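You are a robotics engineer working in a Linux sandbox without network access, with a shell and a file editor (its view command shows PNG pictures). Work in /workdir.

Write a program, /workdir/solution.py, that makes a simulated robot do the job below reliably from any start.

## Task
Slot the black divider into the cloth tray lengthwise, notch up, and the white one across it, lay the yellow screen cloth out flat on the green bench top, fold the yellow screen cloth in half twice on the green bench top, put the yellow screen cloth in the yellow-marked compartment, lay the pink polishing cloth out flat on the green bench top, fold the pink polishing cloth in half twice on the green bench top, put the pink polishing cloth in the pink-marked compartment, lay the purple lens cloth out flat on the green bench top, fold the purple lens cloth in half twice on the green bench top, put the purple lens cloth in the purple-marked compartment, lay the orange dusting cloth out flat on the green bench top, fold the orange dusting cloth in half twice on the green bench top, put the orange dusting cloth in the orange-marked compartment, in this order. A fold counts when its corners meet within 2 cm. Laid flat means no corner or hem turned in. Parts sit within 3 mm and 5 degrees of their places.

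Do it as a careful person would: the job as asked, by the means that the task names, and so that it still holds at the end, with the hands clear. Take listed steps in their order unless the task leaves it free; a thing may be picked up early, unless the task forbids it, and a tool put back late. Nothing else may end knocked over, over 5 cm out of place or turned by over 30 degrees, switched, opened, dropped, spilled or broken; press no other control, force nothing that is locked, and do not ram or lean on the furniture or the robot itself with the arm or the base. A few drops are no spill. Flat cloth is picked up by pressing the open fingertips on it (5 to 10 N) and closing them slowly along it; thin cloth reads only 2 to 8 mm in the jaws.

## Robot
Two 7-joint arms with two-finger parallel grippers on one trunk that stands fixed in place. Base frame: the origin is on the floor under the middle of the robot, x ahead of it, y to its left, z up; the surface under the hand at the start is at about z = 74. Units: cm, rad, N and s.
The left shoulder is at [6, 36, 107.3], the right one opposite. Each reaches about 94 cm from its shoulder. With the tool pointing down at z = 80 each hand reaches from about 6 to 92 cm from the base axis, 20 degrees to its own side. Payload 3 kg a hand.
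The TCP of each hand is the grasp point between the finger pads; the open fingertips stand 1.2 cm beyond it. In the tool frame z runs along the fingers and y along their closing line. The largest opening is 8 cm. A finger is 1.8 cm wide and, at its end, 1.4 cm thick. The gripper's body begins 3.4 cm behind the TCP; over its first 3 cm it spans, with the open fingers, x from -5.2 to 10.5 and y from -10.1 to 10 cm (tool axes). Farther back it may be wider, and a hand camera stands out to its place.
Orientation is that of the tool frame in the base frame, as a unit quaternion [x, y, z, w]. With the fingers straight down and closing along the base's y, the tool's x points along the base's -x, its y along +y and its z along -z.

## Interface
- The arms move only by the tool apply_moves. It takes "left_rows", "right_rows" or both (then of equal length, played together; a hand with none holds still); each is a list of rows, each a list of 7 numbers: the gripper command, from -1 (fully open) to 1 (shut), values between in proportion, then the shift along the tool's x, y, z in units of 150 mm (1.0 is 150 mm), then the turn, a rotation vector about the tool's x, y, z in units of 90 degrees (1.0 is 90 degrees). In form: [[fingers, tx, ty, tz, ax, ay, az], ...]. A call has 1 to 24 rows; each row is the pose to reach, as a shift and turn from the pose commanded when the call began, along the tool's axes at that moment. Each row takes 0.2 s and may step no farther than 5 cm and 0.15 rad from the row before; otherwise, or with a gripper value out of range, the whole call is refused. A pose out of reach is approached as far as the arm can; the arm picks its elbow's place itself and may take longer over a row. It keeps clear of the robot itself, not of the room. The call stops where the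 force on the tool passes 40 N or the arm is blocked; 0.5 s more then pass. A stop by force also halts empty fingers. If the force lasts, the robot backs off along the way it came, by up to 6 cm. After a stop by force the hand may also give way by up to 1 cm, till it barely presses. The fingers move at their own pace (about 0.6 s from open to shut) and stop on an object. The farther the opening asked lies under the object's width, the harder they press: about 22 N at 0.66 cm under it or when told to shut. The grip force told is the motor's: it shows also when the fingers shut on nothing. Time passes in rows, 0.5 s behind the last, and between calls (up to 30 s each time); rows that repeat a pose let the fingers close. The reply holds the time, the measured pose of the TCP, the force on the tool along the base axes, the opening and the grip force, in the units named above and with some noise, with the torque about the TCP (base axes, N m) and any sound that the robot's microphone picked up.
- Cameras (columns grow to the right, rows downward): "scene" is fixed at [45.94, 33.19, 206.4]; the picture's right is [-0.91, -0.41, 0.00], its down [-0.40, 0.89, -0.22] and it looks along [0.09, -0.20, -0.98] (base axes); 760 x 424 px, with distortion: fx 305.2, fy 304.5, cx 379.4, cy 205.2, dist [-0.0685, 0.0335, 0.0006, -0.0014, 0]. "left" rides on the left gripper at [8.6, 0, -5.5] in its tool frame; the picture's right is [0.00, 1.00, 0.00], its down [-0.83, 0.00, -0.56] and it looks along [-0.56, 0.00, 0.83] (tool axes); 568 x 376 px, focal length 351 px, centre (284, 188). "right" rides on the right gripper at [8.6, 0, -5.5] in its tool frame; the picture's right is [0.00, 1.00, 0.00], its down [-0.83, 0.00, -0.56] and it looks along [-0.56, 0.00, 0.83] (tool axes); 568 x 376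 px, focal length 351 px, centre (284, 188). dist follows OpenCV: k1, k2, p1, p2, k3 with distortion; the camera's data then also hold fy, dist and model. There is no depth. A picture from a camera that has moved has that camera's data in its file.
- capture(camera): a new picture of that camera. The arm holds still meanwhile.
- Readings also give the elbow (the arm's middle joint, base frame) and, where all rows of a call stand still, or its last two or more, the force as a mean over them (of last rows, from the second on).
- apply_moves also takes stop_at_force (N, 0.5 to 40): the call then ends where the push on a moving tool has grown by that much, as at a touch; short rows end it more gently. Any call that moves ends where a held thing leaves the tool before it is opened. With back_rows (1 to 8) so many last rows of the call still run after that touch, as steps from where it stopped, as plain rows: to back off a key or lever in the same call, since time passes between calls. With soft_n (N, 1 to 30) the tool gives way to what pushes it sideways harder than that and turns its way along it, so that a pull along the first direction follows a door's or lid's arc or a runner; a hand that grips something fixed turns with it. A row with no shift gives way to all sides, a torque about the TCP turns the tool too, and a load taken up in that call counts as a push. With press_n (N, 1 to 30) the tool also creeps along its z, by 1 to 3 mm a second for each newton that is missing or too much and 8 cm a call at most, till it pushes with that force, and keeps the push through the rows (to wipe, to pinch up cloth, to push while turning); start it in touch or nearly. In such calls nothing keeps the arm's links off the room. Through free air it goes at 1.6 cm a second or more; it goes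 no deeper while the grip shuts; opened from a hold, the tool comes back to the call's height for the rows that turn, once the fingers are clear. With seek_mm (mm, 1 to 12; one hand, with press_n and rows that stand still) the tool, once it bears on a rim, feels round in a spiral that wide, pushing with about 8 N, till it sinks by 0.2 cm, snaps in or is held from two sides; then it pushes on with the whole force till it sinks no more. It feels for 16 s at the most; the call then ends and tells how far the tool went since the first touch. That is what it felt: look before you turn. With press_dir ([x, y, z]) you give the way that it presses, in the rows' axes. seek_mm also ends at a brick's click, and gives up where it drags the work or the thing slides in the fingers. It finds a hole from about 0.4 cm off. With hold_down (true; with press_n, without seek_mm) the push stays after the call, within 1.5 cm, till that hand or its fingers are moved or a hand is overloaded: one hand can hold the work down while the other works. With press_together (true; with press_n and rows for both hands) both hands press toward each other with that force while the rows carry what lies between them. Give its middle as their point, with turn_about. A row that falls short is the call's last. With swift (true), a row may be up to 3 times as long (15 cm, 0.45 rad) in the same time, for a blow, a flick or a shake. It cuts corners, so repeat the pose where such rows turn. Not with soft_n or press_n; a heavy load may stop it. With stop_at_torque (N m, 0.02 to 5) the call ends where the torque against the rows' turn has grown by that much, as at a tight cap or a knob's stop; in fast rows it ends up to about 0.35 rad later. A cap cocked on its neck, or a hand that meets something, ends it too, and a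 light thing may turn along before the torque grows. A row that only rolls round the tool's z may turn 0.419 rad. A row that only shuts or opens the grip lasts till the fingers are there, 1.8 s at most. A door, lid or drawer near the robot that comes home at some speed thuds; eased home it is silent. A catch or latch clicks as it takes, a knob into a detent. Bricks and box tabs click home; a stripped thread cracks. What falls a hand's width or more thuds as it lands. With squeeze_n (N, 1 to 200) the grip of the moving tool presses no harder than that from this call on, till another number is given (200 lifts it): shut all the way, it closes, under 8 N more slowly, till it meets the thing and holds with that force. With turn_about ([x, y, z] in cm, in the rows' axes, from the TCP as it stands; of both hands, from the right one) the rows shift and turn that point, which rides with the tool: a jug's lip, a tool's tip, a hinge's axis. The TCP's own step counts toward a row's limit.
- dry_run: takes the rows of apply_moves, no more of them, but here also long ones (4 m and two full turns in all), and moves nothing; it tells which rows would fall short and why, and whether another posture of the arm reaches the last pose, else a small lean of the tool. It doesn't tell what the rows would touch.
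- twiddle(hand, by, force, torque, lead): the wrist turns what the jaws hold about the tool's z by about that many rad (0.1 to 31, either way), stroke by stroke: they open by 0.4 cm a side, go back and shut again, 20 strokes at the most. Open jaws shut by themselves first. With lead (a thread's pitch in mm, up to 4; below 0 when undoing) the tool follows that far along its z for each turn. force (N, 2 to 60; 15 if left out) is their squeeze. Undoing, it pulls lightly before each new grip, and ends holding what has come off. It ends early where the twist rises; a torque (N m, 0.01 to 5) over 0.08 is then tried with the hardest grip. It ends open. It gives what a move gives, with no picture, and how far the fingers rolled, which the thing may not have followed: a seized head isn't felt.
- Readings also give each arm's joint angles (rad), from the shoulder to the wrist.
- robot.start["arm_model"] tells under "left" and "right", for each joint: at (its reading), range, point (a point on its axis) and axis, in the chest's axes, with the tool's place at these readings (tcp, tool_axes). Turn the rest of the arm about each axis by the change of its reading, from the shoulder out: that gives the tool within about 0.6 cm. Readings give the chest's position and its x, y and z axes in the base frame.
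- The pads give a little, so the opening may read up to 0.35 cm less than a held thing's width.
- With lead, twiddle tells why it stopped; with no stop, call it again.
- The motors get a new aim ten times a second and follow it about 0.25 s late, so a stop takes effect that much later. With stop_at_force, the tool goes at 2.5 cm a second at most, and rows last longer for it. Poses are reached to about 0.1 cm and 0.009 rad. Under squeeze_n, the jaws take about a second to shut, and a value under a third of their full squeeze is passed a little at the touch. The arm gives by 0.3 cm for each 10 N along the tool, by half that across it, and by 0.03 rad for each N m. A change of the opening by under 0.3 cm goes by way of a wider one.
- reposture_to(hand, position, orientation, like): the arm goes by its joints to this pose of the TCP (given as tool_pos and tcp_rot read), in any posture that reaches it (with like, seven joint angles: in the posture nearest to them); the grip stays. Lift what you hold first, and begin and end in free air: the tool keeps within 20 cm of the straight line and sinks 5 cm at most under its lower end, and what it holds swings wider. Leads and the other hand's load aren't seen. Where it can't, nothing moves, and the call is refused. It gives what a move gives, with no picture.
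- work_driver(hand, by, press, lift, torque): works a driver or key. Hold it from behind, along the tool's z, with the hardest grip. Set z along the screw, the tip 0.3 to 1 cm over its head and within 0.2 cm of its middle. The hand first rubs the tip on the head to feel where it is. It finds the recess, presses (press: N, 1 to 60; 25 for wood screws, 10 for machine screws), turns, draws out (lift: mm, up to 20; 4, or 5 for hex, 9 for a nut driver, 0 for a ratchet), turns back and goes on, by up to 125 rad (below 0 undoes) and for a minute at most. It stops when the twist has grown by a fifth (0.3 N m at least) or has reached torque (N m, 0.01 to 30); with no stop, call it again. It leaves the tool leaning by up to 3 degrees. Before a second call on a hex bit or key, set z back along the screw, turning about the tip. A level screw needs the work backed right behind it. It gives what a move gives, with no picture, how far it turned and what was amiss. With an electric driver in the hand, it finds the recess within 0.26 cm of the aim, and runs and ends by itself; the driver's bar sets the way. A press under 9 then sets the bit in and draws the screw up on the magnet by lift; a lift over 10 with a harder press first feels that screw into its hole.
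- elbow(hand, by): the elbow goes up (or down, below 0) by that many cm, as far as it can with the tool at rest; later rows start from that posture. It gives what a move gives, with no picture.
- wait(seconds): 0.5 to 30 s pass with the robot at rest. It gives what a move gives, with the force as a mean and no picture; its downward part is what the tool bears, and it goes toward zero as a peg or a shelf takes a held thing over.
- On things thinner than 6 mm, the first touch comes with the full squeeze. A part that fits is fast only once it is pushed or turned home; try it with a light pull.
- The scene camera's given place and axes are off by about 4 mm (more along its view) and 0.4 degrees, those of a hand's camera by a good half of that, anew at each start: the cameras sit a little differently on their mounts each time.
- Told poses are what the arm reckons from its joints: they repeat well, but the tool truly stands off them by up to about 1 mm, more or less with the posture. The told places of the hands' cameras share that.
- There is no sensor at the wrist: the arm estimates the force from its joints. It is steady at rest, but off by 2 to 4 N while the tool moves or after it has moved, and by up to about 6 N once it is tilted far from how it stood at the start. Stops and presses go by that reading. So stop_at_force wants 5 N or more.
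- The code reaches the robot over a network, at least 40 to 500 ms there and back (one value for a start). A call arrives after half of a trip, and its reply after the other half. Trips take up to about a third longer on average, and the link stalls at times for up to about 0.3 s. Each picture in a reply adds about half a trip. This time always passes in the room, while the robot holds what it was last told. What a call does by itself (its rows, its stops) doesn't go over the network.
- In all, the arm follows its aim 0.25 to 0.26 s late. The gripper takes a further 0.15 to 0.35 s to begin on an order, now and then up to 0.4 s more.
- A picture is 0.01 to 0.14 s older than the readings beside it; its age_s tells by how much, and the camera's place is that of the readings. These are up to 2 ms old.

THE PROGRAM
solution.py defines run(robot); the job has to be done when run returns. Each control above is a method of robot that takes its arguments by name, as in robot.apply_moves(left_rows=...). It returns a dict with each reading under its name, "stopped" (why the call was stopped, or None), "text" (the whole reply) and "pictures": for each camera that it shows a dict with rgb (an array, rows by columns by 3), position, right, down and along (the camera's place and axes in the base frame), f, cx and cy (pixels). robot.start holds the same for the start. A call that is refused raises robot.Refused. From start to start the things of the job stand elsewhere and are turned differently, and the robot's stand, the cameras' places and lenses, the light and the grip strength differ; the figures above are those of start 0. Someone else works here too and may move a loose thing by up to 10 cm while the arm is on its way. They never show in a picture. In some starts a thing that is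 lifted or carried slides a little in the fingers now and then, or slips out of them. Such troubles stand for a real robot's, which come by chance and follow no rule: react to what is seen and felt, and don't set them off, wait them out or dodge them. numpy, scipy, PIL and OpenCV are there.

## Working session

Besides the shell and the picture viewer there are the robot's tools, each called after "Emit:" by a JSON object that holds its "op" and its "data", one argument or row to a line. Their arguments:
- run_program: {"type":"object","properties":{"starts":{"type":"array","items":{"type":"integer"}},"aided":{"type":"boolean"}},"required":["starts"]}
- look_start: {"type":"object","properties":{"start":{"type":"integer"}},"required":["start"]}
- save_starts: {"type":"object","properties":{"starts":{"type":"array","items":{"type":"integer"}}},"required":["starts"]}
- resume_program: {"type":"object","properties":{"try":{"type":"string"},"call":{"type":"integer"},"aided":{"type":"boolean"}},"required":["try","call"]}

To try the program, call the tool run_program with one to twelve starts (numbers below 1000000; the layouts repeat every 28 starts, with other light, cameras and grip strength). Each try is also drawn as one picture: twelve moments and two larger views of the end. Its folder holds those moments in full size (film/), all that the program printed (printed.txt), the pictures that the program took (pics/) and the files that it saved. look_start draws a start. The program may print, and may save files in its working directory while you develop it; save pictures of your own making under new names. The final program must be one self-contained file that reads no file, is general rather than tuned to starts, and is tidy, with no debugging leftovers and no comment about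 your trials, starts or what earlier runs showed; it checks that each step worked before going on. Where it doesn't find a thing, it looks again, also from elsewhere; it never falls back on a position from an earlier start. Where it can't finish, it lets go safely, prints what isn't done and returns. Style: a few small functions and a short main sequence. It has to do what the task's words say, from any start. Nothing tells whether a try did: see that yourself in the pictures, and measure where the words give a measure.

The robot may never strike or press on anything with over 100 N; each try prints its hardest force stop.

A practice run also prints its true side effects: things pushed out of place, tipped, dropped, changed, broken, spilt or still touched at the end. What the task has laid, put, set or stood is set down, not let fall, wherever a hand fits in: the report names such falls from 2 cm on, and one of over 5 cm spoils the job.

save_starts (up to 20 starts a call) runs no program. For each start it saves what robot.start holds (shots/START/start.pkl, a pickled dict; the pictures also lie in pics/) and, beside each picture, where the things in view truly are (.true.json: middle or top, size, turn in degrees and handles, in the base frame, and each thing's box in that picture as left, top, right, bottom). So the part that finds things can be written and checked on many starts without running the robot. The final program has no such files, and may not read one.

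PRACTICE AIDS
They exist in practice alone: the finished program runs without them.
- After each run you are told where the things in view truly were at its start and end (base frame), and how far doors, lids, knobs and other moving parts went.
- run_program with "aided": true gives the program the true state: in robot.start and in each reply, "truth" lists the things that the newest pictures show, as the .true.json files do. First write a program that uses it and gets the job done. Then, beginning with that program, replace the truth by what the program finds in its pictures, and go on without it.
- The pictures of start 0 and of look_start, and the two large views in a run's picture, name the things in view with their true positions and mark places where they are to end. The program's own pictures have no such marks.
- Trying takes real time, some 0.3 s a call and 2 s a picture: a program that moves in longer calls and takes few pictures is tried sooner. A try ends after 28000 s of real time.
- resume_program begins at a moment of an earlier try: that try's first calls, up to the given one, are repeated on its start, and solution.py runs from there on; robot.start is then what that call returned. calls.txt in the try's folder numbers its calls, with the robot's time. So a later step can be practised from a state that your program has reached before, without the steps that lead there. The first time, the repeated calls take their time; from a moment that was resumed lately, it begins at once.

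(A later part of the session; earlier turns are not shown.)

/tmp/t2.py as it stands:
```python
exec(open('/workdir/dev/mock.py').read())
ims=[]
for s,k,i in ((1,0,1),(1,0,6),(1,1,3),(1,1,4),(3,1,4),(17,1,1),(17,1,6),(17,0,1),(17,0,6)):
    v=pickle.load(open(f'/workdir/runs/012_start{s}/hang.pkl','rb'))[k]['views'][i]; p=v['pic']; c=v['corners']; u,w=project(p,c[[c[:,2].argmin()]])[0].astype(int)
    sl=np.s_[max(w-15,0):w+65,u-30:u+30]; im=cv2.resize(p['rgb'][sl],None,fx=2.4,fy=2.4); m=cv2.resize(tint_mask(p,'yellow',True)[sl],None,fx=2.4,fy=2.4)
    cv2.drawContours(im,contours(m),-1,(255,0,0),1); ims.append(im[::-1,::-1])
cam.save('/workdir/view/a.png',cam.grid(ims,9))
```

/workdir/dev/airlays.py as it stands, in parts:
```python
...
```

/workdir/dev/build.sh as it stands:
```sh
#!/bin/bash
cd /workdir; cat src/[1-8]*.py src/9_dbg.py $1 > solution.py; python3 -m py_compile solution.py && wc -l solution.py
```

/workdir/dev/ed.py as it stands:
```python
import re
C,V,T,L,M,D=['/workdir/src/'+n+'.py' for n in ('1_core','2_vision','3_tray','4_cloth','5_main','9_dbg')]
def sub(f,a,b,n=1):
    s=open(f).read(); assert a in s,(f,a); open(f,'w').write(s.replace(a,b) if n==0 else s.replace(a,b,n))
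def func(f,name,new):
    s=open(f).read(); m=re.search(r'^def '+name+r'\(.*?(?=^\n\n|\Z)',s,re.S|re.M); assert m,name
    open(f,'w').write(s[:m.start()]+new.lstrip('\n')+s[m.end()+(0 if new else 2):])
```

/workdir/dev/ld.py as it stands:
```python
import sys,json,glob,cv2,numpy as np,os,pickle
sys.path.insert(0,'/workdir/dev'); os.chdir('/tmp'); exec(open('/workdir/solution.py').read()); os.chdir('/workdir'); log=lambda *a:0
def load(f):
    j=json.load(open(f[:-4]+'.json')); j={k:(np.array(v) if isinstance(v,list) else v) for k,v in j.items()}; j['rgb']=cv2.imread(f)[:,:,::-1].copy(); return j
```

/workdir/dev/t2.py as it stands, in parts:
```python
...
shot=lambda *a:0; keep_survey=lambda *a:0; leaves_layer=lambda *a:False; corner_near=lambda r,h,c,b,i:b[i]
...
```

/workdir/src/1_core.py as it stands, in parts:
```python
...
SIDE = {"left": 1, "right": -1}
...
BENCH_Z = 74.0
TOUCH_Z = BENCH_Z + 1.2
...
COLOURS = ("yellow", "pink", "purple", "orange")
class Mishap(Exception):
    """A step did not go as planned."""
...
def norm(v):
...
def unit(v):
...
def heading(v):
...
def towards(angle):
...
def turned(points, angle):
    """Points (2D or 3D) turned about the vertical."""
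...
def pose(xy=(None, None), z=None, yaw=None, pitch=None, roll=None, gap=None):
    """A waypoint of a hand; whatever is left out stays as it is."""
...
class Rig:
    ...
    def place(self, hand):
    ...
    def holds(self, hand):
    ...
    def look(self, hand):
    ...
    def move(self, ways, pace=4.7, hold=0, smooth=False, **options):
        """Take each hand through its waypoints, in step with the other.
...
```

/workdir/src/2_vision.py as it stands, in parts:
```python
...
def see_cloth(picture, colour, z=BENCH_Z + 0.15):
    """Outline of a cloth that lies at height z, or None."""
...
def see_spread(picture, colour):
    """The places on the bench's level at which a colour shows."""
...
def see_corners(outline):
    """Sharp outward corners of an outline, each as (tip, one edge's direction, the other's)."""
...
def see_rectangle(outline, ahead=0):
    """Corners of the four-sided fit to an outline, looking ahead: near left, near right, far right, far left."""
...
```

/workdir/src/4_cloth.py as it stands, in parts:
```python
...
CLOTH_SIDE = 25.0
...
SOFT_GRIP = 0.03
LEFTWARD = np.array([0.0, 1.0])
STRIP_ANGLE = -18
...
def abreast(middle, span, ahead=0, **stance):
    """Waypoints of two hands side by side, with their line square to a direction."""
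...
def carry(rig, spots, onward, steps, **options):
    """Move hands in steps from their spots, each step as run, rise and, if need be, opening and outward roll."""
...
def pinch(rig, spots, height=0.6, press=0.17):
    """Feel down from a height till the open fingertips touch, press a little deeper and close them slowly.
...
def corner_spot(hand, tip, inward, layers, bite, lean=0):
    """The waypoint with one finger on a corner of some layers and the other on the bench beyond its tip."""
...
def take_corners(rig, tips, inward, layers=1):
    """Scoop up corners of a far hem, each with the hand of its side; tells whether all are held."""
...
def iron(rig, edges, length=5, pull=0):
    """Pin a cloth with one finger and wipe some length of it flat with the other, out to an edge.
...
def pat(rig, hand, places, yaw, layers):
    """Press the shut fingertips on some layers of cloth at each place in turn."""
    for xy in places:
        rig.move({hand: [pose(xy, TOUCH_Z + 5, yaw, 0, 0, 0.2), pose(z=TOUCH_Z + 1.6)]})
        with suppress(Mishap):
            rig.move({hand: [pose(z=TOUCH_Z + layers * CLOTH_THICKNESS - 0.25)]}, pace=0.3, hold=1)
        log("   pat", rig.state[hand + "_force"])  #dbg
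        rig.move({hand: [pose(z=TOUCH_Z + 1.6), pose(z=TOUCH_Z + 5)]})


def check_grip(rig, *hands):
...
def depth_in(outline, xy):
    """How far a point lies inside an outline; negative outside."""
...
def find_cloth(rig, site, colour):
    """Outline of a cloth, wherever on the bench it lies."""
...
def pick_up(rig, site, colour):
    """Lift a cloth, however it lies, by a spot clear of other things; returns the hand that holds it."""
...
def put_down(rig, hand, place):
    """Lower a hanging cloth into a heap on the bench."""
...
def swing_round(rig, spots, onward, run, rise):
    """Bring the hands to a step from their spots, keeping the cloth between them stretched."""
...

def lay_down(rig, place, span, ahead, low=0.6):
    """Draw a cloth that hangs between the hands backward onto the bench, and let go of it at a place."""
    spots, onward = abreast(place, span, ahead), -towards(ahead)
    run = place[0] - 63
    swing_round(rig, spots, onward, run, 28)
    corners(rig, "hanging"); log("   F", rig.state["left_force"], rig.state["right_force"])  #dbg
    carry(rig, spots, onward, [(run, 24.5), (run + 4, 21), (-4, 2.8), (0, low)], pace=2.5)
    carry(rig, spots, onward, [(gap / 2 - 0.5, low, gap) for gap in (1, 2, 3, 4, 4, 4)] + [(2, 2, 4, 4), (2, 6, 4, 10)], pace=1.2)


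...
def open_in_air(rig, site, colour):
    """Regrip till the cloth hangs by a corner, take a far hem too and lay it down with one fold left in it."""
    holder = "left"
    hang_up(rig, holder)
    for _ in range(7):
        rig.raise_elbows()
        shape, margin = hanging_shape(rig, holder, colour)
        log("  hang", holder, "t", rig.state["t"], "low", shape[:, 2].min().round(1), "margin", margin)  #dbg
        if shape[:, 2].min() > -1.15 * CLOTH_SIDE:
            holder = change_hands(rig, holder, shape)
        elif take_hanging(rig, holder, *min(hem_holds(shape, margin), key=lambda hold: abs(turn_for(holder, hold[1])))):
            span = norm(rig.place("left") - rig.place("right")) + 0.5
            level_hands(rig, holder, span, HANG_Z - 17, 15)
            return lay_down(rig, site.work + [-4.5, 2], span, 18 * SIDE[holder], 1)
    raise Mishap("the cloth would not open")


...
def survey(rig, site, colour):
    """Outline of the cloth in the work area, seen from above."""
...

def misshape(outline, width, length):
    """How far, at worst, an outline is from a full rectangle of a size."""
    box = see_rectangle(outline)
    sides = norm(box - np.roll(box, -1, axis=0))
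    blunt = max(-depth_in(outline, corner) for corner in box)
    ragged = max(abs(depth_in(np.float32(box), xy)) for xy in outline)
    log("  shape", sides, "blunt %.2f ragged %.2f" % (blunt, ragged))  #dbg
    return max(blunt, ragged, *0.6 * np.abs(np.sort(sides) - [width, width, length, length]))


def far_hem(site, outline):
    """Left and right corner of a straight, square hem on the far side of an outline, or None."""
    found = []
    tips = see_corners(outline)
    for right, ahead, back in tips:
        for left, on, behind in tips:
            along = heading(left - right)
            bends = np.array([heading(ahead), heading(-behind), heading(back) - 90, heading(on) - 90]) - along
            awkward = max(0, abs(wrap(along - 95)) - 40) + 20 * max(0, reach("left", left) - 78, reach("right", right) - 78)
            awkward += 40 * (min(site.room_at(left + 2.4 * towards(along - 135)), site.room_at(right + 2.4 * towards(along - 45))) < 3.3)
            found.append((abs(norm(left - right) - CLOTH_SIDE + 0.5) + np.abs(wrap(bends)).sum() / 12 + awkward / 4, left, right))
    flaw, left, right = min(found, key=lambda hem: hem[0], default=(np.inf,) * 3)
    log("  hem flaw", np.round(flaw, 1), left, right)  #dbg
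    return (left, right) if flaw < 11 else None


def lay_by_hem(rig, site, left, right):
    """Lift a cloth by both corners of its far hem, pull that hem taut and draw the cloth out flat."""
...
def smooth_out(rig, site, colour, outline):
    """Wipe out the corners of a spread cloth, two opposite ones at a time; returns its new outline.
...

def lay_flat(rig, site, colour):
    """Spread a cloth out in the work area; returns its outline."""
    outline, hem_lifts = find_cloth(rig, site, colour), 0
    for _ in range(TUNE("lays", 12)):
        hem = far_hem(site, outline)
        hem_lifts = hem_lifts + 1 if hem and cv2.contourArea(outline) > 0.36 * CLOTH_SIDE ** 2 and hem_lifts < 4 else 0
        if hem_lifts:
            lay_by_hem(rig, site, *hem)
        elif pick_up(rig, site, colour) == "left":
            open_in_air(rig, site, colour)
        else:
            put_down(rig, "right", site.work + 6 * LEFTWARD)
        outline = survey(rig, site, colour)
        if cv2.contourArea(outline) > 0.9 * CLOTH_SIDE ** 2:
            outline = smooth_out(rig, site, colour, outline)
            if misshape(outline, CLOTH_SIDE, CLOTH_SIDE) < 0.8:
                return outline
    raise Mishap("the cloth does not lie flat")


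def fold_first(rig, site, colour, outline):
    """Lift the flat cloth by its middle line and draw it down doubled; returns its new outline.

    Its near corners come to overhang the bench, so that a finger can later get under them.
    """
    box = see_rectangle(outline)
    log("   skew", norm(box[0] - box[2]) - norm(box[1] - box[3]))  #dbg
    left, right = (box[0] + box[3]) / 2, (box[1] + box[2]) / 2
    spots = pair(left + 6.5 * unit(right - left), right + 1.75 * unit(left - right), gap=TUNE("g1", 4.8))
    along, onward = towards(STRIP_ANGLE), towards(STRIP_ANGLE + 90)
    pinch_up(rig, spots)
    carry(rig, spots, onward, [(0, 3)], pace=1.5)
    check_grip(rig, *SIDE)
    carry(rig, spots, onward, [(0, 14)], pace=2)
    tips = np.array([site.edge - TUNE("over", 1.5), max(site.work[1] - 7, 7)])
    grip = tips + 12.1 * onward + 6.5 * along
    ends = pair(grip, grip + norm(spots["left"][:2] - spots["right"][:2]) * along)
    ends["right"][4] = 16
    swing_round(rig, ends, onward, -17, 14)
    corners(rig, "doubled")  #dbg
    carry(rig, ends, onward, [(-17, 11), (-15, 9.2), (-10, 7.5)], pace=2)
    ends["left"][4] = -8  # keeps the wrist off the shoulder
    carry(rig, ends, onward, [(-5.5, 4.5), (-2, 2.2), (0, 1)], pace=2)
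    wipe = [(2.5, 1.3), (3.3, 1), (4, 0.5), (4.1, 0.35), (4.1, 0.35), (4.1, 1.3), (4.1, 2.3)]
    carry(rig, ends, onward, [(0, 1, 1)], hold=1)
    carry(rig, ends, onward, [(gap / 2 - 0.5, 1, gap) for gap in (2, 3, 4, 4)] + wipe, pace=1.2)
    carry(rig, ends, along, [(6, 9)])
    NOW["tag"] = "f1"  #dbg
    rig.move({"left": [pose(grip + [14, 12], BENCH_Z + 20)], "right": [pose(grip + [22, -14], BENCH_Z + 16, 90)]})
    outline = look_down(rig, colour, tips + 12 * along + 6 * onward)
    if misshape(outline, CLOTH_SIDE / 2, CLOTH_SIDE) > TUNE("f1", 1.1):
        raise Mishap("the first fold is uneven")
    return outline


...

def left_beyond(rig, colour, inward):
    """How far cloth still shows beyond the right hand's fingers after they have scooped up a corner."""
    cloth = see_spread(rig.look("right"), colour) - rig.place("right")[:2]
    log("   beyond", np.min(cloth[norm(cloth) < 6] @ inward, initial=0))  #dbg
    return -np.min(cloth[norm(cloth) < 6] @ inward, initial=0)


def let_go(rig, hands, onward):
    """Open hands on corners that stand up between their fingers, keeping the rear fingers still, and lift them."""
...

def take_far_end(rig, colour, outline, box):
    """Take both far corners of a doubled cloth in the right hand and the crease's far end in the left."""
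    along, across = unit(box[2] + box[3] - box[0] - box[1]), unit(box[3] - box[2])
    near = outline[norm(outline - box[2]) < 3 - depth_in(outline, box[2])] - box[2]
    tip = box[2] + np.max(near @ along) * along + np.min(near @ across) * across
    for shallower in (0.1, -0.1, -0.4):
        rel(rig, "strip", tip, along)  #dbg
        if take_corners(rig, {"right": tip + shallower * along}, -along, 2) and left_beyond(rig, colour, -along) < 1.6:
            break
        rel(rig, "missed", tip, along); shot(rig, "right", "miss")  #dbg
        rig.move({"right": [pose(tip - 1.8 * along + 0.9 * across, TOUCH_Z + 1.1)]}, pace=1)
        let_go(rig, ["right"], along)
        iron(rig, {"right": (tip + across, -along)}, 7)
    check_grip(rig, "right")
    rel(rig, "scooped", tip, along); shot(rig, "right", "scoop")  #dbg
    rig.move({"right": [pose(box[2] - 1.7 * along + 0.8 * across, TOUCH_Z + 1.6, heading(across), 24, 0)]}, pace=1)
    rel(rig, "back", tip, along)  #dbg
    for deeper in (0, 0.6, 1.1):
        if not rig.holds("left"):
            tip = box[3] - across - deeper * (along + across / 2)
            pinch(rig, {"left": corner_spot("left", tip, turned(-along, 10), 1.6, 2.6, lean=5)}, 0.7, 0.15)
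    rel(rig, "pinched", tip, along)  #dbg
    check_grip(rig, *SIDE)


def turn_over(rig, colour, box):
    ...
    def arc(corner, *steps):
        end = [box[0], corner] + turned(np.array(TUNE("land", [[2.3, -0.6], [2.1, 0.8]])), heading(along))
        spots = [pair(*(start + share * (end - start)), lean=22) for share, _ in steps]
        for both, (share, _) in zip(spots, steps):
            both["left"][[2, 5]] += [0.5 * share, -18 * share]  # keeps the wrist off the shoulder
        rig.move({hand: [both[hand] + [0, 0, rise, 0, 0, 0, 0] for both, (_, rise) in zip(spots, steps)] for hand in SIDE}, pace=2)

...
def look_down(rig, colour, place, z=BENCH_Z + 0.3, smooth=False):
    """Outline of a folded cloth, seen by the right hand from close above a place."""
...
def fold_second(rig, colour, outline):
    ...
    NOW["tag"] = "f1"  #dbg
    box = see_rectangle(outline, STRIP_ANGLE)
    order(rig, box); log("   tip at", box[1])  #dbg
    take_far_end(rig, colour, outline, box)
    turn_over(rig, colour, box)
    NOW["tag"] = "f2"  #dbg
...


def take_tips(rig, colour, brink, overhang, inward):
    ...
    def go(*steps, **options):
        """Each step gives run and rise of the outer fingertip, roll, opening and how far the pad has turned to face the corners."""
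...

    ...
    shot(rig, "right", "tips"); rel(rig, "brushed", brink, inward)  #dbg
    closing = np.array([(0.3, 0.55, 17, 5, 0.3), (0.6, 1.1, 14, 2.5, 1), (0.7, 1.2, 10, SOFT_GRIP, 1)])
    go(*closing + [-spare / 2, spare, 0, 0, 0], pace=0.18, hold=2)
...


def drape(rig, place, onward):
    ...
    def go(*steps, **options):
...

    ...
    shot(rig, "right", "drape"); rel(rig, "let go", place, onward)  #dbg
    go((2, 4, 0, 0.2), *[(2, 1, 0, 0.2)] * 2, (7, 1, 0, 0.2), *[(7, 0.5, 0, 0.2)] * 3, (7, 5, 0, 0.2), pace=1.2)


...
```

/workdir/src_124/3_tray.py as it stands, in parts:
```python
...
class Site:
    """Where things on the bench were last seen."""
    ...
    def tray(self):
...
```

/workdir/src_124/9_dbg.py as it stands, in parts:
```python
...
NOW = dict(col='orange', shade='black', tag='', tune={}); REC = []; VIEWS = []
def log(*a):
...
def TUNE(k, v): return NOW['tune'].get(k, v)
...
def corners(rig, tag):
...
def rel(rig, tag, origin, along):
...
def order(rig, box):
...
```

```bash
cd /workdir && cp -r src src_126 && python3 - <<'EOF'
exec(open('/workdir/dev/ed.py').read())
# 1 fold_first
sub(L,'left + 6.5 * unit(right - left)','left + 5.2 * unit(right - left)')
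sub(L,'12.1 * onward + 6.5 * along','12.1 * onward + 5.2 * along')
sub(L,'''    ends["right"][4] = 16
    swing_round(rig, ends, onward, -17, 14)
    corners(rig, "doubled")  #dbg
    carry(rig, ends, onward, [(-17, 11), (-15, 9.2), (-10, 7.5)], pace=2)
    ends["left"][4] = -8  # keeps the wrist off the shoulder
    carry(rig, ends, onward, [(-5.5, 4.5), (-2, 2.2), (0, 1)], pace=2)
''','''    ends["right"][4] = 22
    run = np.interp(tips[1] - site.tray[1], [31, 36], [-17.5, -19])
    swing_round(rig, ends, onward, run, 14)
    corners(rig, "doubled")  #dbg
    carry(rig, ends, onward, [(run, 11.6), (-12.5, 9.8), (-9, 8)], pace=2)
    ends["left"][4] = -13  # keeps the wrist off the shoulder
    carry(rig, ends, onward, [(-5.5, 5), (-2, 2.2), (0, 1)], pace=2)
''')
sub(L,'''    carry(rig, ends, along, [(6, 9)])
''','''    rig.move({hand: [ends[hand] + [*(run * along), 9, 0, 0, 0, 0]] for hand, run in (("left", 5), ("right", 9))})
''')
sub(L,'look_down(rig, colour, tips + 12 * along + 6 * onward)','look_down(rig, colour, tips + 12 * along + 6 * onward, smooth=True)')
# 2 lay_down
func(L,'lay_down','''
def lay_down(rig, place, span, ahead, length=CLOTH_SIDE, low=0.6):
    """Draw a length of cloth that hangs between the hands backward onto the bench, and let go of it at a place."""
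    spots, onward = abreast(place, span, ahead), -towards(ahead)
    run = place[0] - 63
    swing_round(rig, spots, onward, run, 28)
    corners(rig, "hanging"); log("   F", rig.state["left_force"], rig.state["right_force"])  #dbg
    carry(rig, spots, onward, [(run, length - 1), (run + 6, 1.1 * length - 5.5), (-4, 2.8), (0, low)], pace=2.5)
    carry(rig, spots, onward, [(gap / 2 - 0.5, low, gap) for gap in (1, 2, 3, 4, 4, 4)] + [(2, 2, 4, 4), (2, 6, 4, 10)], pace=1.2)
''')
EOF
python3 dev/airlays.py 126 | head -60; grep -h -A0 "corners hanging" runs/126*/log.txt | head -60
```

```text
   corners hanging [[57.2, -1.6, 103.5], [64.2, 18.9, 91.6], [69.0, 30.2, 96.8], [60.5, 10.7, 84.3]]
--
   corners hanging [[62.7, 5.2, 78.0], [61.8, 29.4, 80.3], [63.0, 28.9, 101.6], [63.1, 5.9, 102.6]]
--
   corners hanging [[58.1, 9.2, 85.2], [66.6, 29.3, 96.0], [64.4, 20.7, 92.5], [57.5, -0.8, 103.2]]
--
   corners hanging [[56.0, 40.4, 104.9], [62.9, 25.8, 86.7], [69.0, 8.7, 101.9], [66.7, 20.6, 100.4]]
--
   corners hanging [[61.9, 32.6, 80.6], [63.0, 27.6, 103.6], [63.0, 5.0, 102.6], [62.8, 8.3, 78.0]]
--
   corners hanging [[63.0, 29.4, 102.8], [64.2, 27.8, 78.1], [63.4, 3.7, 78.0], [63.1, 5.0, 102.9]]
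--
   corners hanging [[67.8, -1.6, 100.5], [65.9, 8.1, 98.4], [60.1, 30.6, 102.9], [59.1, 18.5, 88.4]]
--
   corners hanging [[62.9, -4.5, 104.0], [62.5, -4.0, 79.4], [63.0, 20.7, 79.0], [63.0, 18.6, 103.3]]
--
   corners hanging [[61.5, -1.2, 84.6], [67.6, 19.8, 95.3], [67.4, 7.9, 94.0], [57.2, -11.7, 102.9]]
--
   corners hanging [[63.0, -5.4, 103.3], [64.3, 18.5, 101.5], [63.1, 22.6, 84.5], [63.1, -0.4, 78.9]]
--
   corners hanging [[62.7, -5.9, 77.9], [63.4, 18.4, 78.1], [63.0, 19.3, 102.4], [63.0, -5.4, 103.1]]
--
   corners hanging [[66.5, -0.6, 96.9], [65.5, 11.5, 93.8], [55.9, 31.8, 100.7], [64.5, 10.9, 103.6]]
--
   corners hanging [[63.2, -6.0, 78.8], [63.0, -4.0, 102.8], [63.0, 19.2, 103.2], [64.5, 17.6, 79.8]]
--
   corners hanging [[66.6, 11.4, 93.6], [58.5, -11.2, 100.8], [61.1, -1.7, 84.6], [68.2, 19.4, 93.7]]
--
   corners hanging [[64.8, 17.1, 78.3], [63.0, -6.7, 80.5], [63.1, -4.4, 101.8], [63.0, 20.0, 103.2]]
--
   corners hanging [[67.3, 21.3, 99.2], [64.8, 6.9, 91.3], [57.3, -11.9, 102.3], [63.5, 2.8, 82.8]]
--
   corners hanging [[63.0, 19.3, 103.2], [62.8, 18.6, 80.4], [64.0, -5.9, 78.7], [63.1, -4.0, 102.9]]
--
   corners hanging [[57.3, -11.5, 103.8], [62.3, 3.0, 84.5], [68.8, 20.4, 101.3], [64.2, 6.2, 89.5]]
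--
   corners hanging [[62.7, -6.1, 78.1], [63.1, -4.4, 102.7], [62.9, 19.0, 101.2], [64.1, 18.8, 78.7]]
--
   corners hanging [[67.3, 20.5, 98.0], [62.4, 1.7, 83.8], [57.5, -11.1, 104.0], [63.6, 8.5, 91.4]]
--
   corners hanging [[63.1, 20.0, 102.5], [63.0, -3.4, 101.1], [62.5, -5.0, 79.0], [66.6, 18.1, 79.8]]
--
   corners hanging [[63.3, 20.1, 78.1], [64.8, -3.7, 78.9], [63.0, -5.3, 102.9], [63.0, 18.7, 103.1]]
--
   corners hanging [[66.0, 8.2, 96.3], [64.8, 19.5, 92.9], [57.5, 41.3, 98.1], [62.8, 22.4, 91.4]]
--
   corners hanging [[62.6, -0.2, 79.7], [62.6, 4.0, 104.5], [63.0, 27.9, 101.9], [64.3, 23.7, 77.4]]
--
   corners hanging [[61.5, 10.7, 85.7], [67.7, 29.5, 100.3], [62.5, 16.4, 87.1], [57.6, -1.3, 102.5]]
--
   corners hanging [[63.0, 5.3, 103.3], [63.1, 27.9, 102.0], [60.1, 15.4, 90.9], [62.1, 12.3, 79.9]]
--
   corners hanging [[62.7, 5.6, 102.0], [58.4, 8.5, 81.0], [67.2, 28.9, 81.2], [63.2, 27.0, 103.5]]
--
   corners hanging [[62.2, 4.4, 77.7], [65.8, 6.7, 101.7], [62.9, 23.3, 103.7], [54.9, 19.8, 80.6]]
--
   corners hanging [[63.0, 3.8, 101.9], [60.8, 5.5, 80.9], [67.3, 25.6, 80.7], [63.0, 28.6, 102.3]]
--
   corners hanging [[57.2, -11.7, 104.4], [61.5, 2.3, 84.5], [68.2, 21.1, 99.8], [65.7, 6.4, 90.5]]
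--
```

```bash
cd /workdir && python3 - <<'EOF'
exec(open('/workdir/dev/ed.py').read())
sub(L,'(run + 6, 1.1 * length - 5.5)','(run + 6, length - 2.8)')
sub(L,'lay_down(rig, site.work + [-4.5, 2], span, 18 * SIDE[holder], 1)','lay_down(rig, site.work + [-8.5, 2], span, 18 * SIDE[holder], 19.3, 1)')
# 3 lay_flat
func(L,'misshape','''
def bluntness(outline):
    """How far an outline falls short of each corner of its rectangle."""
    return np.array([-depth_in(outline, corner) for corner in see_rectangle(outline)])


def misshape(outline, width, length):
    """How far, at worst, an outline is from a full rectangle of a size."""
    box = see_rectangle(outline)
    sides = norm(box - np.roll(box, -1, axis=0))
    ragged = max(abs(depth_in(np.float32(box), xy)) for xy in outline)
    log("  shape", sides, "blunt %.2f ragged %.2f" % (bluntness(outline).max(), ragged))  #dbg
    return max(*bluntness(outline), ragged, *0.6 * np.abs(np.sort(sides) - [width, width, length, length]))


def openness(outline):
    return cv2.contourArea(outline) / CLOTH_SIDE ** 2
''')
sub(L,'''    tips = see_corners(outline)
    for right''','''    tips = see_corners(np.float32(see_rectangle(outline)) if openness(outline) > 0.9 else outline)
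    for right''')
sub(L,'''    return (left, right) if flaw < 11 else None''','''    return [outline[norm(outline - tip).argmin()] for tip in (left, right)] if flaw < 11 else None''')
func(L,'lay_flat','''
def lay_flat(rig, site, colour):
    """Spread a cloth out in the work area; returns its outline."""
    outline, hem_lifts_left = find_cloth(rig, site, colour), 0
    for _ in range(TUNE("lays", 12)):
        hem = hem_lifts_left and openness(outline) > 0.36 and far_hem(site, outline)
        hem_lifts_left = hem_lifts_left - 1 if hem else 4
        if hem:
            lay_by_hem(rig, site, *hem)
        elif pick_up(rig, site, colour) == "left":
            open_in_air(rig, site, colour)
        else:
            put_down(rig, "right", site.work + 6 * LEFTWARD)
        outline = survey(rig, site, colour)
        if openness(outline) > 0.9: log("  blunt", bluntness(outline))  #dbg
        if openness(outline) > 0.9 and bluntness(outline)[2:].max() < 1.05:
            outline = smooth_out(rig, site, colour, outline)
            if misshape(outline, CLOTH_SIDE, CLOTH_SIDE) < 0.8:
                return outline
    raise Mishap("the cloth does not lie flat")
''')
# 4 take_far_end
func(L,'left_beyond','''
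def left_beyond(rig, colour, inward):
    """How far cloth still shows beyond the right hand's fingers after they have scooped up a corner."""
    run, aside = turned(see_spread(rig.look("right"), colour) - rig.place("right")[:2], -heading(inward)).T
    log("   beyond", np.min(run[(run > -6) & (np.abs(aside) < 2.5)], initial=0), np.min(run[np.hypot(run, aside) < 6], initial=0))  #dbg
    return -np.min(run[(run > -6) & (np.abs(aside) < 2.5)], initial=0)
''')
func(L,'take_far_end','''
def take_far_corners(rig, colour, outline):
    """Scoop up both far corners of a doubled cloth with the right hand; returns the box that the cloth fills."""
    for shallower in (0.1, -0.1, -0.4):
        box = see_rectangle(outline, STRIP_ANGLE)
        along, across = unit(box[2] + box[3] - box[0] - box[1]), unit(box[3] - box[2])
        near = outline[norm(outline - box[2]) < 3 - depth_in(outline, box[2])] - box[2]
        tip = box[2] + np.max(near @ along) * along + np.min(near @ across) * across
        rel(rig, "strip", tip, along)  #dbg
        if take_corners(rig, {"right": tip + shallower * along}, -along, 2) and left_beyond(rig, colour, -along) < 2.6:
            rel(rig, "scooped", tip, along); shot(rig, "right", "scoop")  #dbg
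            rig.move({"right": [pose(box[2] - 1.7 * along + 0.8 * across, TOUCH_Z + 1.6, heading(across), 24, 0)]}, pace=1)
            rel(rig, "back", tip, along)  #dbg
            return box
        rel(rig, "missed", tip, along); shot(rig, "right", "miss")  #dbg
        rig.move({"right": [pose(tip - 1.8 * along + 0.9 * across, TOUCH_Z + 1.1)]}, pace=1)
        let_go(rig, ["right"], along)
        iron(rig, {"right": (tip + across, -along)}, 4.5, -0.4)
        outline = look_down(rig, colour, box.mean(axis=0))
        if misshape(outline, CLOTH_SIDE / 2, CLOTH_SIDE) > 1.3:
            break
    raise Mishap("the far corners would not come up together")


def take_crease(rig, box):
    """Pinch the far end of a doubled cloth's crease with the left hand."""
    along, across = unit(box[2] + box[3] - box[0] - box[1]), unit(box[3] - box[2])
    for deeper in (0, 0.6, 1.1):
        if not rig.holds("left"):
            tip = box[3] - across - deeper * (along + across / 2)
            pinch(rig, {"left": corner_spot("left", tip, turned(-along, 10), 1.6, 2.6, lean=5)}, 0.7, 0.15)
    rel(rig, "pinched", tip, along)  #dbg
    check_grip(rig, *SIDE)
''')
sub(L,'''    box = see_rectangle(outline, STRIP_ANGLE)
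    order(rig, box); log("   tip at", box[1])  #dbg
    take_far_end(rig, colour, outline, box)
''','''    box = see_rectangle(outline, STRIP_ANGLE); order(rig, box); log("   tip at", box[1])  #dbg
    box = take_far_corners(rig, colour, outline)
    take_crease(rig, box)
''')
# 5
sub(L,'[[2.3, -0.6], [2.1, 0.8]]','[[2.6, -0.6], [2.7, 0.8]]')
sub(L,'[(0.3, 0.55, 17, 5, 0.3), (0.6, 1.1, 14, 2.5, 1), (0.7, 1.2, 10, SOFT_GRIP, 1)]','TUNE("closing", [(0.3, 0.55, 20, 5, 0.3), (0.6, 1.1, 20, 2.5, 1), (0.7, 1.2, 20, SOFT_GRIP, 1)])')
sub(L,'''    go((2, 4, 0, 0.2), *[(2, 1, 0, 0.2)] * 2, (7, 1, 0, 0.2), *[(7, 0.5, 0, 0.2)] * 3, (7, 5, 0, 0.2), pace=1.2)''',
'''    start = TUNE("wipe", 4)
    go((start, 4, 0, 0.2), *[(start, 1, 0, 0.2)] * 2, (7, 1, 0, 0.2), *[(7, 0.5, 0, 0.2)] * 3, (7, 1.3, 0, 1.4), (7, 1.6, 0, 1.4),
       (7, 5, 0, 1.4), pace=1.2)''')
sub(L,'rig.move({hand: [pose(z=TOUCH_Z + 1.6), pose(z=TOUCH_Z + 5)]})','rig.move({hand: [pose(z=TOUCH_Z + 1.3, gap=1), pose(z=TOUCH_Z + 1.6), pose(z=TOUCH_Z + 5)]})')
sub(L,'> 0.27:','> 0.3:')
EOF
bash dev/build.sh; python3 dev/t2.py 2>&1 | tail -40; grep -h "rumples" runs/126*/log.txt | head -0; grep -h -A1 "survey.* f1" runs/12[56]*/log.txt | grep -v "^--" | paste - - | awk '{print $NF, $0}' | sort -n | cut -c1-140
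```

```text
1484 solution.py
  tight 43 [-1.35 -0.31  1.33  2.17  0.92  0.49  0.16  2.45] [ 58.  33. 106.] [25.  6. 75.] ['feel_down', 'iron', 'turn_over']
  tight 43 [-1.35 -0.31  1.33  2.17  0.96  0.49  0.16  2.46] [ 58.  33. 106.] [23.  7. 75.] ['iron', 'turn_over', 'fold_second']
  tight 39 [-1.35 -0.31  1.33  2.17  0.88  0.14  0.4   2.53] [ 58.  33. 106.] [18.  8. 87.] ['iron', 'turn_over', 'fold_second']
  tight 38 [-1.35 -0.31  1.33  2.17  0.91  0.64  0.24  2.08] [ 58.  33. 106.] [28. 17. 76.] ['iron', 'turn_over', 'fold_second']
  tight 39 [-1.35 -0.31  1.33  2.17  0.92  0.68  0.23  2.06] [ 58.  33. 106.] [28. 17. 75.] ['feel_down', 'iron', 'turn_over']
  tight 38 [-1.35 -0.31  1.33  2.17  0.95  0.68  0.23  2.06] [ 58.  33. 106.] [27. 18. 75.] ['iron', 'turn_over', 'fold_second']
  tight 32 [-1.35 -0.31  1.33  2.17  0.94  0.4   0.35  2.13] [ 58.  33. 106.] [22. 19. 87.] ['iron', 'turn_over', 'fold_second']
  tight 25 [-1.35 -0.31  1.33  2.17  0.74  0.18  0.23  1.99] [ 58.  33. 106.] [ 30.  11. 101.] ['look_down', 'fold_second', '<module>']
194.2
off 0 orange
  tight 24 [-0.76  0.18  1.31  2.96  0.88  0.47  0.45  2.65] [25. 18. 80.] [21.  7. 79.] ['let_go', 'turn_over', 'fold_second']
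  tight 44 [-1.35 -0.31  1.33  2.17  0.2   0.2   0.75  2.66] [ 58.  33. 106.] [35.  3. 87.] ['turn_over', 'fold_second', '<module>']
  tight 43 [-1.35 -0.31  1.33  2.17  0.9   0.44  0.19  2.47] [ 58.  33. 106.] [25.  6. 76.] ['iron', 'turn_over', 'fold_second']
  tight 43 [-1.35 -0.31  1.33  2.17  0.92  0.49  0.16  2.45] [ 58.  33. 106.] [25.  6. 75.] ['feel_down', 'iron', 'turn_over']
  tight 43 [-1.35 -0.31  1.33  2.17  0.96  0.49  0.16  2.46] [ 58.  33. 106.] [23.  7. 75.] ['iron', 'turn_over', 'fold_second']
  tight 39 [-1.35 -0.31  1.33  2.17  0.88  0.14  0.4   2.53] [ 58.  33. 106.] [18.  8. 87.] ['iron', 'turn_over', 'fold_second']
  tight 38 [-1.35 -0.31  1.33  2.17  0.91  0.64  0.24  2.08] [ 58.  33. 106.] [28. 17. 76.] ['iron', 'turn_over', 'fold_second']
  tight 39 [-1.35 -0.31  1.33  2.17  0.92  0.68  0.23  2.06] [ 58.  33. 106.] [28. 17. 75.] ['feel_down', 'iron', 'turn_over']
  tight 38 [-1.35 -0.31  1.33  2.17  0.95  0.68  0.23  2.06] [ 58.  33. 106.] [27. 18. 75.] ['iron', 'turn_over', 'fold_second']
  tight 32 [-1.35 -0.31  1.33  2.17  0.94  0.4   0.35  2.13] [ 58.  33. 106.] [22. 19. 87.] ['iron', 'turn_over', 'fold_second']
  tight 25 [-1.35 -0.31  1.33  2.17  0.74  0.18  0.23  1.99] [ 58.  33. 106.] [ 30.  11. 101.] ['look_down', 'fold_second', '<module>']
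191.2
off 10 purple
  tight 24 [ 0.42 -0.05  0.45  2.98  0.4   0.55  0.36  2.  ] [27. 11. 83.] [45.  6. 83.] ['carry', 'fold_first', '<module>']
  tight 25 [-1.01  0.31  1.34  2.89  0.75  0.42  0.41  2.58] [31. 19. 81.] [28.  8. 81.] ['arc', 'turn_over', 'fold_second']
  tight 25 [-0.7   0.4   0.97  2.95  0.93  0.58  0.38  2.53] [26. 21. 77.] [23. 10. 76.] ['arc', 'turn_over', 'fold_second']
  tight 25 [-0.7   0.4   0.97  2.95  0.93  0.58  0.38  2.53] [26. 21. 77.] [23. 10. 76.] ['let_go', 'turn_over', 'fold_second']
  tight 25 [-1.13  0.3   1.43  3.03  1.01  0.48  0.36  2.55] [25. 21. 80.] [21. 10. 79.] ['let_go', 'turn_over', 'fold_second']
  tight 26 [-1.09  0.26  1.44  2.62  0.54  0.22  0.48  2.57] [38. 17. 87.] [35.  6. 87.] ['turn_over', 'fold_second', '<module>']
  tight 51 [-2.12  0.13  2.01  2.16  0.54  0.22  0.48  2.57] [ 58.  43. 106.] [35.  6. 87.] ['turn_over', 'fold_second', '<module>']
  tight 53 [-2.12  0.13  2.01  2.16  1.14  0.47  0.03  2.39] [ 58.  43. 106.] [25.  9. 76.] ['iron', 'turn_over', 'fold_second']
  tight 53 [-2.12  0.13  2.01  2.16  1.14  0.52  0.02  2.38] [ 58.  43. 106.] [25.  9. 75.] ['feel_down', 'iron', 'turn_over']
  tight 53 [-2.12  0.13  2.01  2.16  1.18  0.52  0.02  2.38] [ 58.  43. 106.] [23. 10. 75.] ['iron', 'turn_over', 'fold_second']
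  tight 46 [-2.12  0.13  2.01  2.16  1.24  0.19  0.07  2.44] [ 58.  43. 106.] [18. 11. 87.] ['iron', 'turn_over', 'fold_second']
  tight 46 [-2.12  0.13  2.01  2.16  1.16  0.67  0.03  1.98] [ 58.  43. 106.] [28. 20. 76.] ['iron', 'turn_over', 'fold_second']
  tight 47 [-2.12  0.13  2.01  2.16  1.17  0.71  0.03  1.96] [ 58.  43. 106.] [28. 20. 75.] ['feel_down', 'iron', 'turn_over']
  tight 47 [-2.12  0.13  2.01  2.16  1.19  0.71  0.03  1.97] [ 58.  43. 106.] [27. 21. 75.] ['iron', 'turn_over', 'fold_second']
  tight 38 [-2.12  0.13  2.01  2.16  1.26  0.45  0.05  2.02] [ 58.  43. 106.] [22. 22. 87.] ['iron', 'turn_over', 'fold_second']
  tight 33 [-2.12  0.13  2.01  2.16  1.08  0.25 -0.11  1.89] [ 58.  43. 106.] [ 30.  14. 101.] ['look_down', 'fold_second', '<module>']
197.0
0.08  survey yellow f1 t 305.0 area 315 (0.52, 74.9) [ 0.5  2.6 22.7 23.2 24.8 25.3]	   rumples 0.08
0.09  survey yellow f1 t 264.5 area 307 (0.51, 76.0) [ 0.4  0.5 24.7 24.8 25.  25. ]	   rumples 0.09
0.09  survey yellow f1 t 382.7 area 311 (0.53, 75.1) [ 0.2  0.2 24.8 24.9 25.  25. ]	   rumples 0.09
0.09  survey yellow f1 t 646.1 area 316 (0.52, 75.3) [ 0.3  1.  24.6 24.8 24.9 25.1]	   rumples 0.09
0.1  survey pink f1 t 705.8 area 306 (0.52, 75.5) [ 0.2  1.5 24.8 24.9 25.1 25.1]	   rumples 0.1
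0.1  survey pink f1 t 835.6 area 326 (0.53, 75.1) [ 0.2  0.4 24.7 24.9 25.1 25.2]	   rumples 0.1
0.1  survey yellow f1 t 291.6 area 308 (0.51, 76.3) [ 0.4  0.6 24.7 25.  25.1 25.4]	   rumples 0.1
0.1  survey yellow f1 t 627.6 area 319 (0.51, 75.3) [ 0.6  0.9 23.9 24.4 24.6 25.2]	   rumples 0.1
0.11  survey yellow f1 t 631.7 area 310 (0.52, 75.4) [ 0.8  1.5 24.5 24.7 25.  25.1]	   rumples 0.11
0.12  survey yellow f1 t 259.4 area 307 (0.52, 75.3) [ 0.7  1.4 23.9 24.6 25.3 25.9]	   rumples 0.12
0.12  survey yellow f1 t 320.2 area 322 (0.51, 75.6) [ 0.7  1.2 23.9 24.5 24.9 25.6]	   rumples 0.12
0.12  survey yellow f1 t 742.2 area 319 (0.51, 76.1) [ 0.5  1.3 24.  24.5 24.8 25.3]	   rumples 0.12
0.14  survey yellow f1 t 278.1 area 316 (0.52, 75.4) [ 1.8  2.6 22.1 23.7 24.3 25.9]	   rumples 0.14
0.14  survey yellow f1 t 805.3 area 302 (0.5, 75.8) [ 0.6  3.7 22.7 23.  24.7 25. ]	   rumples 0.14
0.15  survey yellow f1 t 565.4 area 314 (0.52, 76.1) [ 0.7  2.5 23.3 23.9 25.  25.6]	   rumples 0.15
0.36  survey yellow f1 t 827.8 area 310 (0.51, 76.2) [ 1.4  2.3 22.8 23.7 24.8 25.6]	   rumples 0.36
0.41  survey yellow f1 t 250.5 area 295 (0.5, 76.1) [ 1.1  5.7 20.2 21.2 24.6 25.7]	   rumples 0.41
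0.41  survey yellow f1 t 445.8 area 314 (0.51, 75.7) [ 0.6  0.8 24.7 24.8 25.1 25.2]	  shape [12.71 25.11 12.53 24.48] blunt 0.45 ragged 0.4
0.52  survey yellow f1 t 730.3 area 302 (0.51, 76.3) [ 3.1  7.2 17.3 20.3 23.4 26.5]	   rumples 0.52
```

```bash
cd /workdir && python3 dev/t2.py 2>&1 | grep -E "^off|fold_first|take_tips|Error|Trace" | cut -c1-150 | head -30
cat > dev/m7.py <<'EOF'
LIMIT = 1250
_lay = lay_flat
def lay_flat(rig, site, colour):
    if rig.state['t'] > LIMIT - 300: raise Exception('time')
    return _lay(rig, site, colour)
_sv = survey
def survey(rig, *a):
    if rig.state['t'] > LIMIT - 160: raise Exception('time')
    return _sv(rig, *a)
_do = do_cloth
def do_cloth(rig, site, colour):
    skip = [0, 1, 2, 2, 3][int(np.sum(rig.robot.start['pictures']['left']['rgb'][:20, :20], dtype=int)) % 5]
    if COLOURS.index(colour) >= skip: return _do(rig, site, colour)
    NOW.update(col=colour); find_cloth(rig, site, colour); hand = pick_up(rig, site, colour); place = site.marks[colour] + [1.5, -1]
    rig.move({hand: [pose(place, yaw=-60), pose(z=BENCH_Z + 8)]}, pace=4)
    rig.move({hand: [pose(gap=8), pose(), pose(), pose(z=BENCH_Z + 28)]}); log('SKIP', colour)
EOF
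bash dev/build.sh dev/m7.py; cat > /tmp/t.py <<'EOF'
exec(open('/workdir/dev/ld.py').read())
import glob
log=print
tray=np.array([45,-31.]); marks=dict(zip(COLOURS,tray+np.array([[-8.7,8.2],[8.7,8.2],[-8.7,-8.2],[8.7,-8.2]]))); site=Site(marks)
for f in sorted(glob.glob('/workdir/runs/126*/rec.pkl'))[:6]:
    with open(f,'rb') as h:
        while True:
            try: r=pickle.load(h)
            except EOFError: break
            if r['tag']!='lay': continue
            p=dict(r['pic'],rgb=cv2.imdecode(r['pic']['rgb'],1)); o=see_cloth(p,r['col'])
            if o is not None and openness(o)>.9: print(f[-16:],r['t'],bluntness(o),far_hem(site,o))
EOF
python3 /tmp/t.py | tail -24
```

```text
off -10 purple
off 0 yellow
off 0 pink
off 0 purple
off 0 orange
off 10 purple
  tight 24 [ 0.42 -0.05  0.45  2.98  0.4   0.55  0.36  2.  ] [27. 11. 83.] [45.  6. 83.] ['carry', 'fold_first', '<module>']
1500 solution.py
  hem flaw 0.7 [59.12 19.2 ] [59.47 -5.8 ]
start194/rec.pkl 782.5 [ 0.07  0.13  0.22 -0.07] [array([59.14, 19.29], dtype=float32), array([59.31, -5.7 ], dtype=float32)]
  hem flaw 0.5 [59.6  24.75] [57.01  0.12]
start195/rec.pkl 193.8 [0.02 0.37 0.12 0.42] [array([59.25, 24.58], dtype=float32), array([56.92,  0.15], dtype=float32)]
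  hem flaw 0.6 [59.66 24.73] [57.03  0.  ]
start195/rec.pkl 236.3 [0.12 0.19 0.05 0.16] [array([59.57, 24.6 ], dtype=float32), array([57.06,  0.05], dtype=float32)]
  hem flaw 0.8 [56.7  29.29] [57.36  4.25]
start195/rec.pkl 743.0 [-0.1   0.27  1.46  0.47] [array([56.34, 29.01], dtype=float32), array([56.08,  4.9 ], dtype=float32)]
  hem flaw 0.4 [56.57 29.2 ] [57.23  4.31]
start195/rec.pkl 785.5 [-0.08 -0.17  1.35  0.26] [array([56.44, 28.99], dtype=float32), array([56.  ,  4.86], dtype=float32)]
  hem flaw 1.6 [55.56 28.61] [56.67  5.36]
start195/rec.pkl 820.3 [0.04 0.06 1.36 0.03] [array([55.55, 28.58], dtype=float32), array([55.45,  5.89], dtype=float32)]
  hem flaw 0.5 [56.45 28.83] [57.68  4.59]
start195/rec.pkl 865.4 [ 0.03 -0.01  1.25  0.02] [array([56.43, 28.82], dtype=float32), array([56.54,  5.05], dtype=float32)]
  hem flaw 1.6 [59.47 28.22] [55.63  4.43]
start195/rec.pkl 904.1 [0.04 0.14 1.31 0.25] [array([59.38, 28.01], dtype=float32), array([54.39,  4.82], dtype=float32)]
  hem flaw 0.9 [59.26 19.05] [58.97 -6.2 ]
start196/rec.pkl 204.8 [0.04 0.25 0.17 0.28] [array([59.01, 18.95], dtype=float32), array([58.89, -6.09], dtype=float32)]
  hem flaw 1.0 [59.12 19.04] [59.13 -6.22]
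start196/rec.pkl 244.9 [0.03 0.13 0.15 0.09] [array([59.11, 18.94], dtype=float32), array([59.01, -6.17], dtype=float32)]
  hem flaw 1.1 [57.26 21.81] [58.6  -3.45]
start196/rec.pkl 735.8 [0.59 0.64 0.89 0.33] [array([57.03, 21.58], dtype=float32), array([57.96, -2.88], dtype=float32)]
  hem flaw 0.8 [56.99 21.64] [58.99 -3.55]
start196/rec.pkl 778.0 [0.36 0.2  0.12 0.07] [array([56.96, 21.59], dtype=float32), array([58.94, -3.45], dtype=float32)]
```

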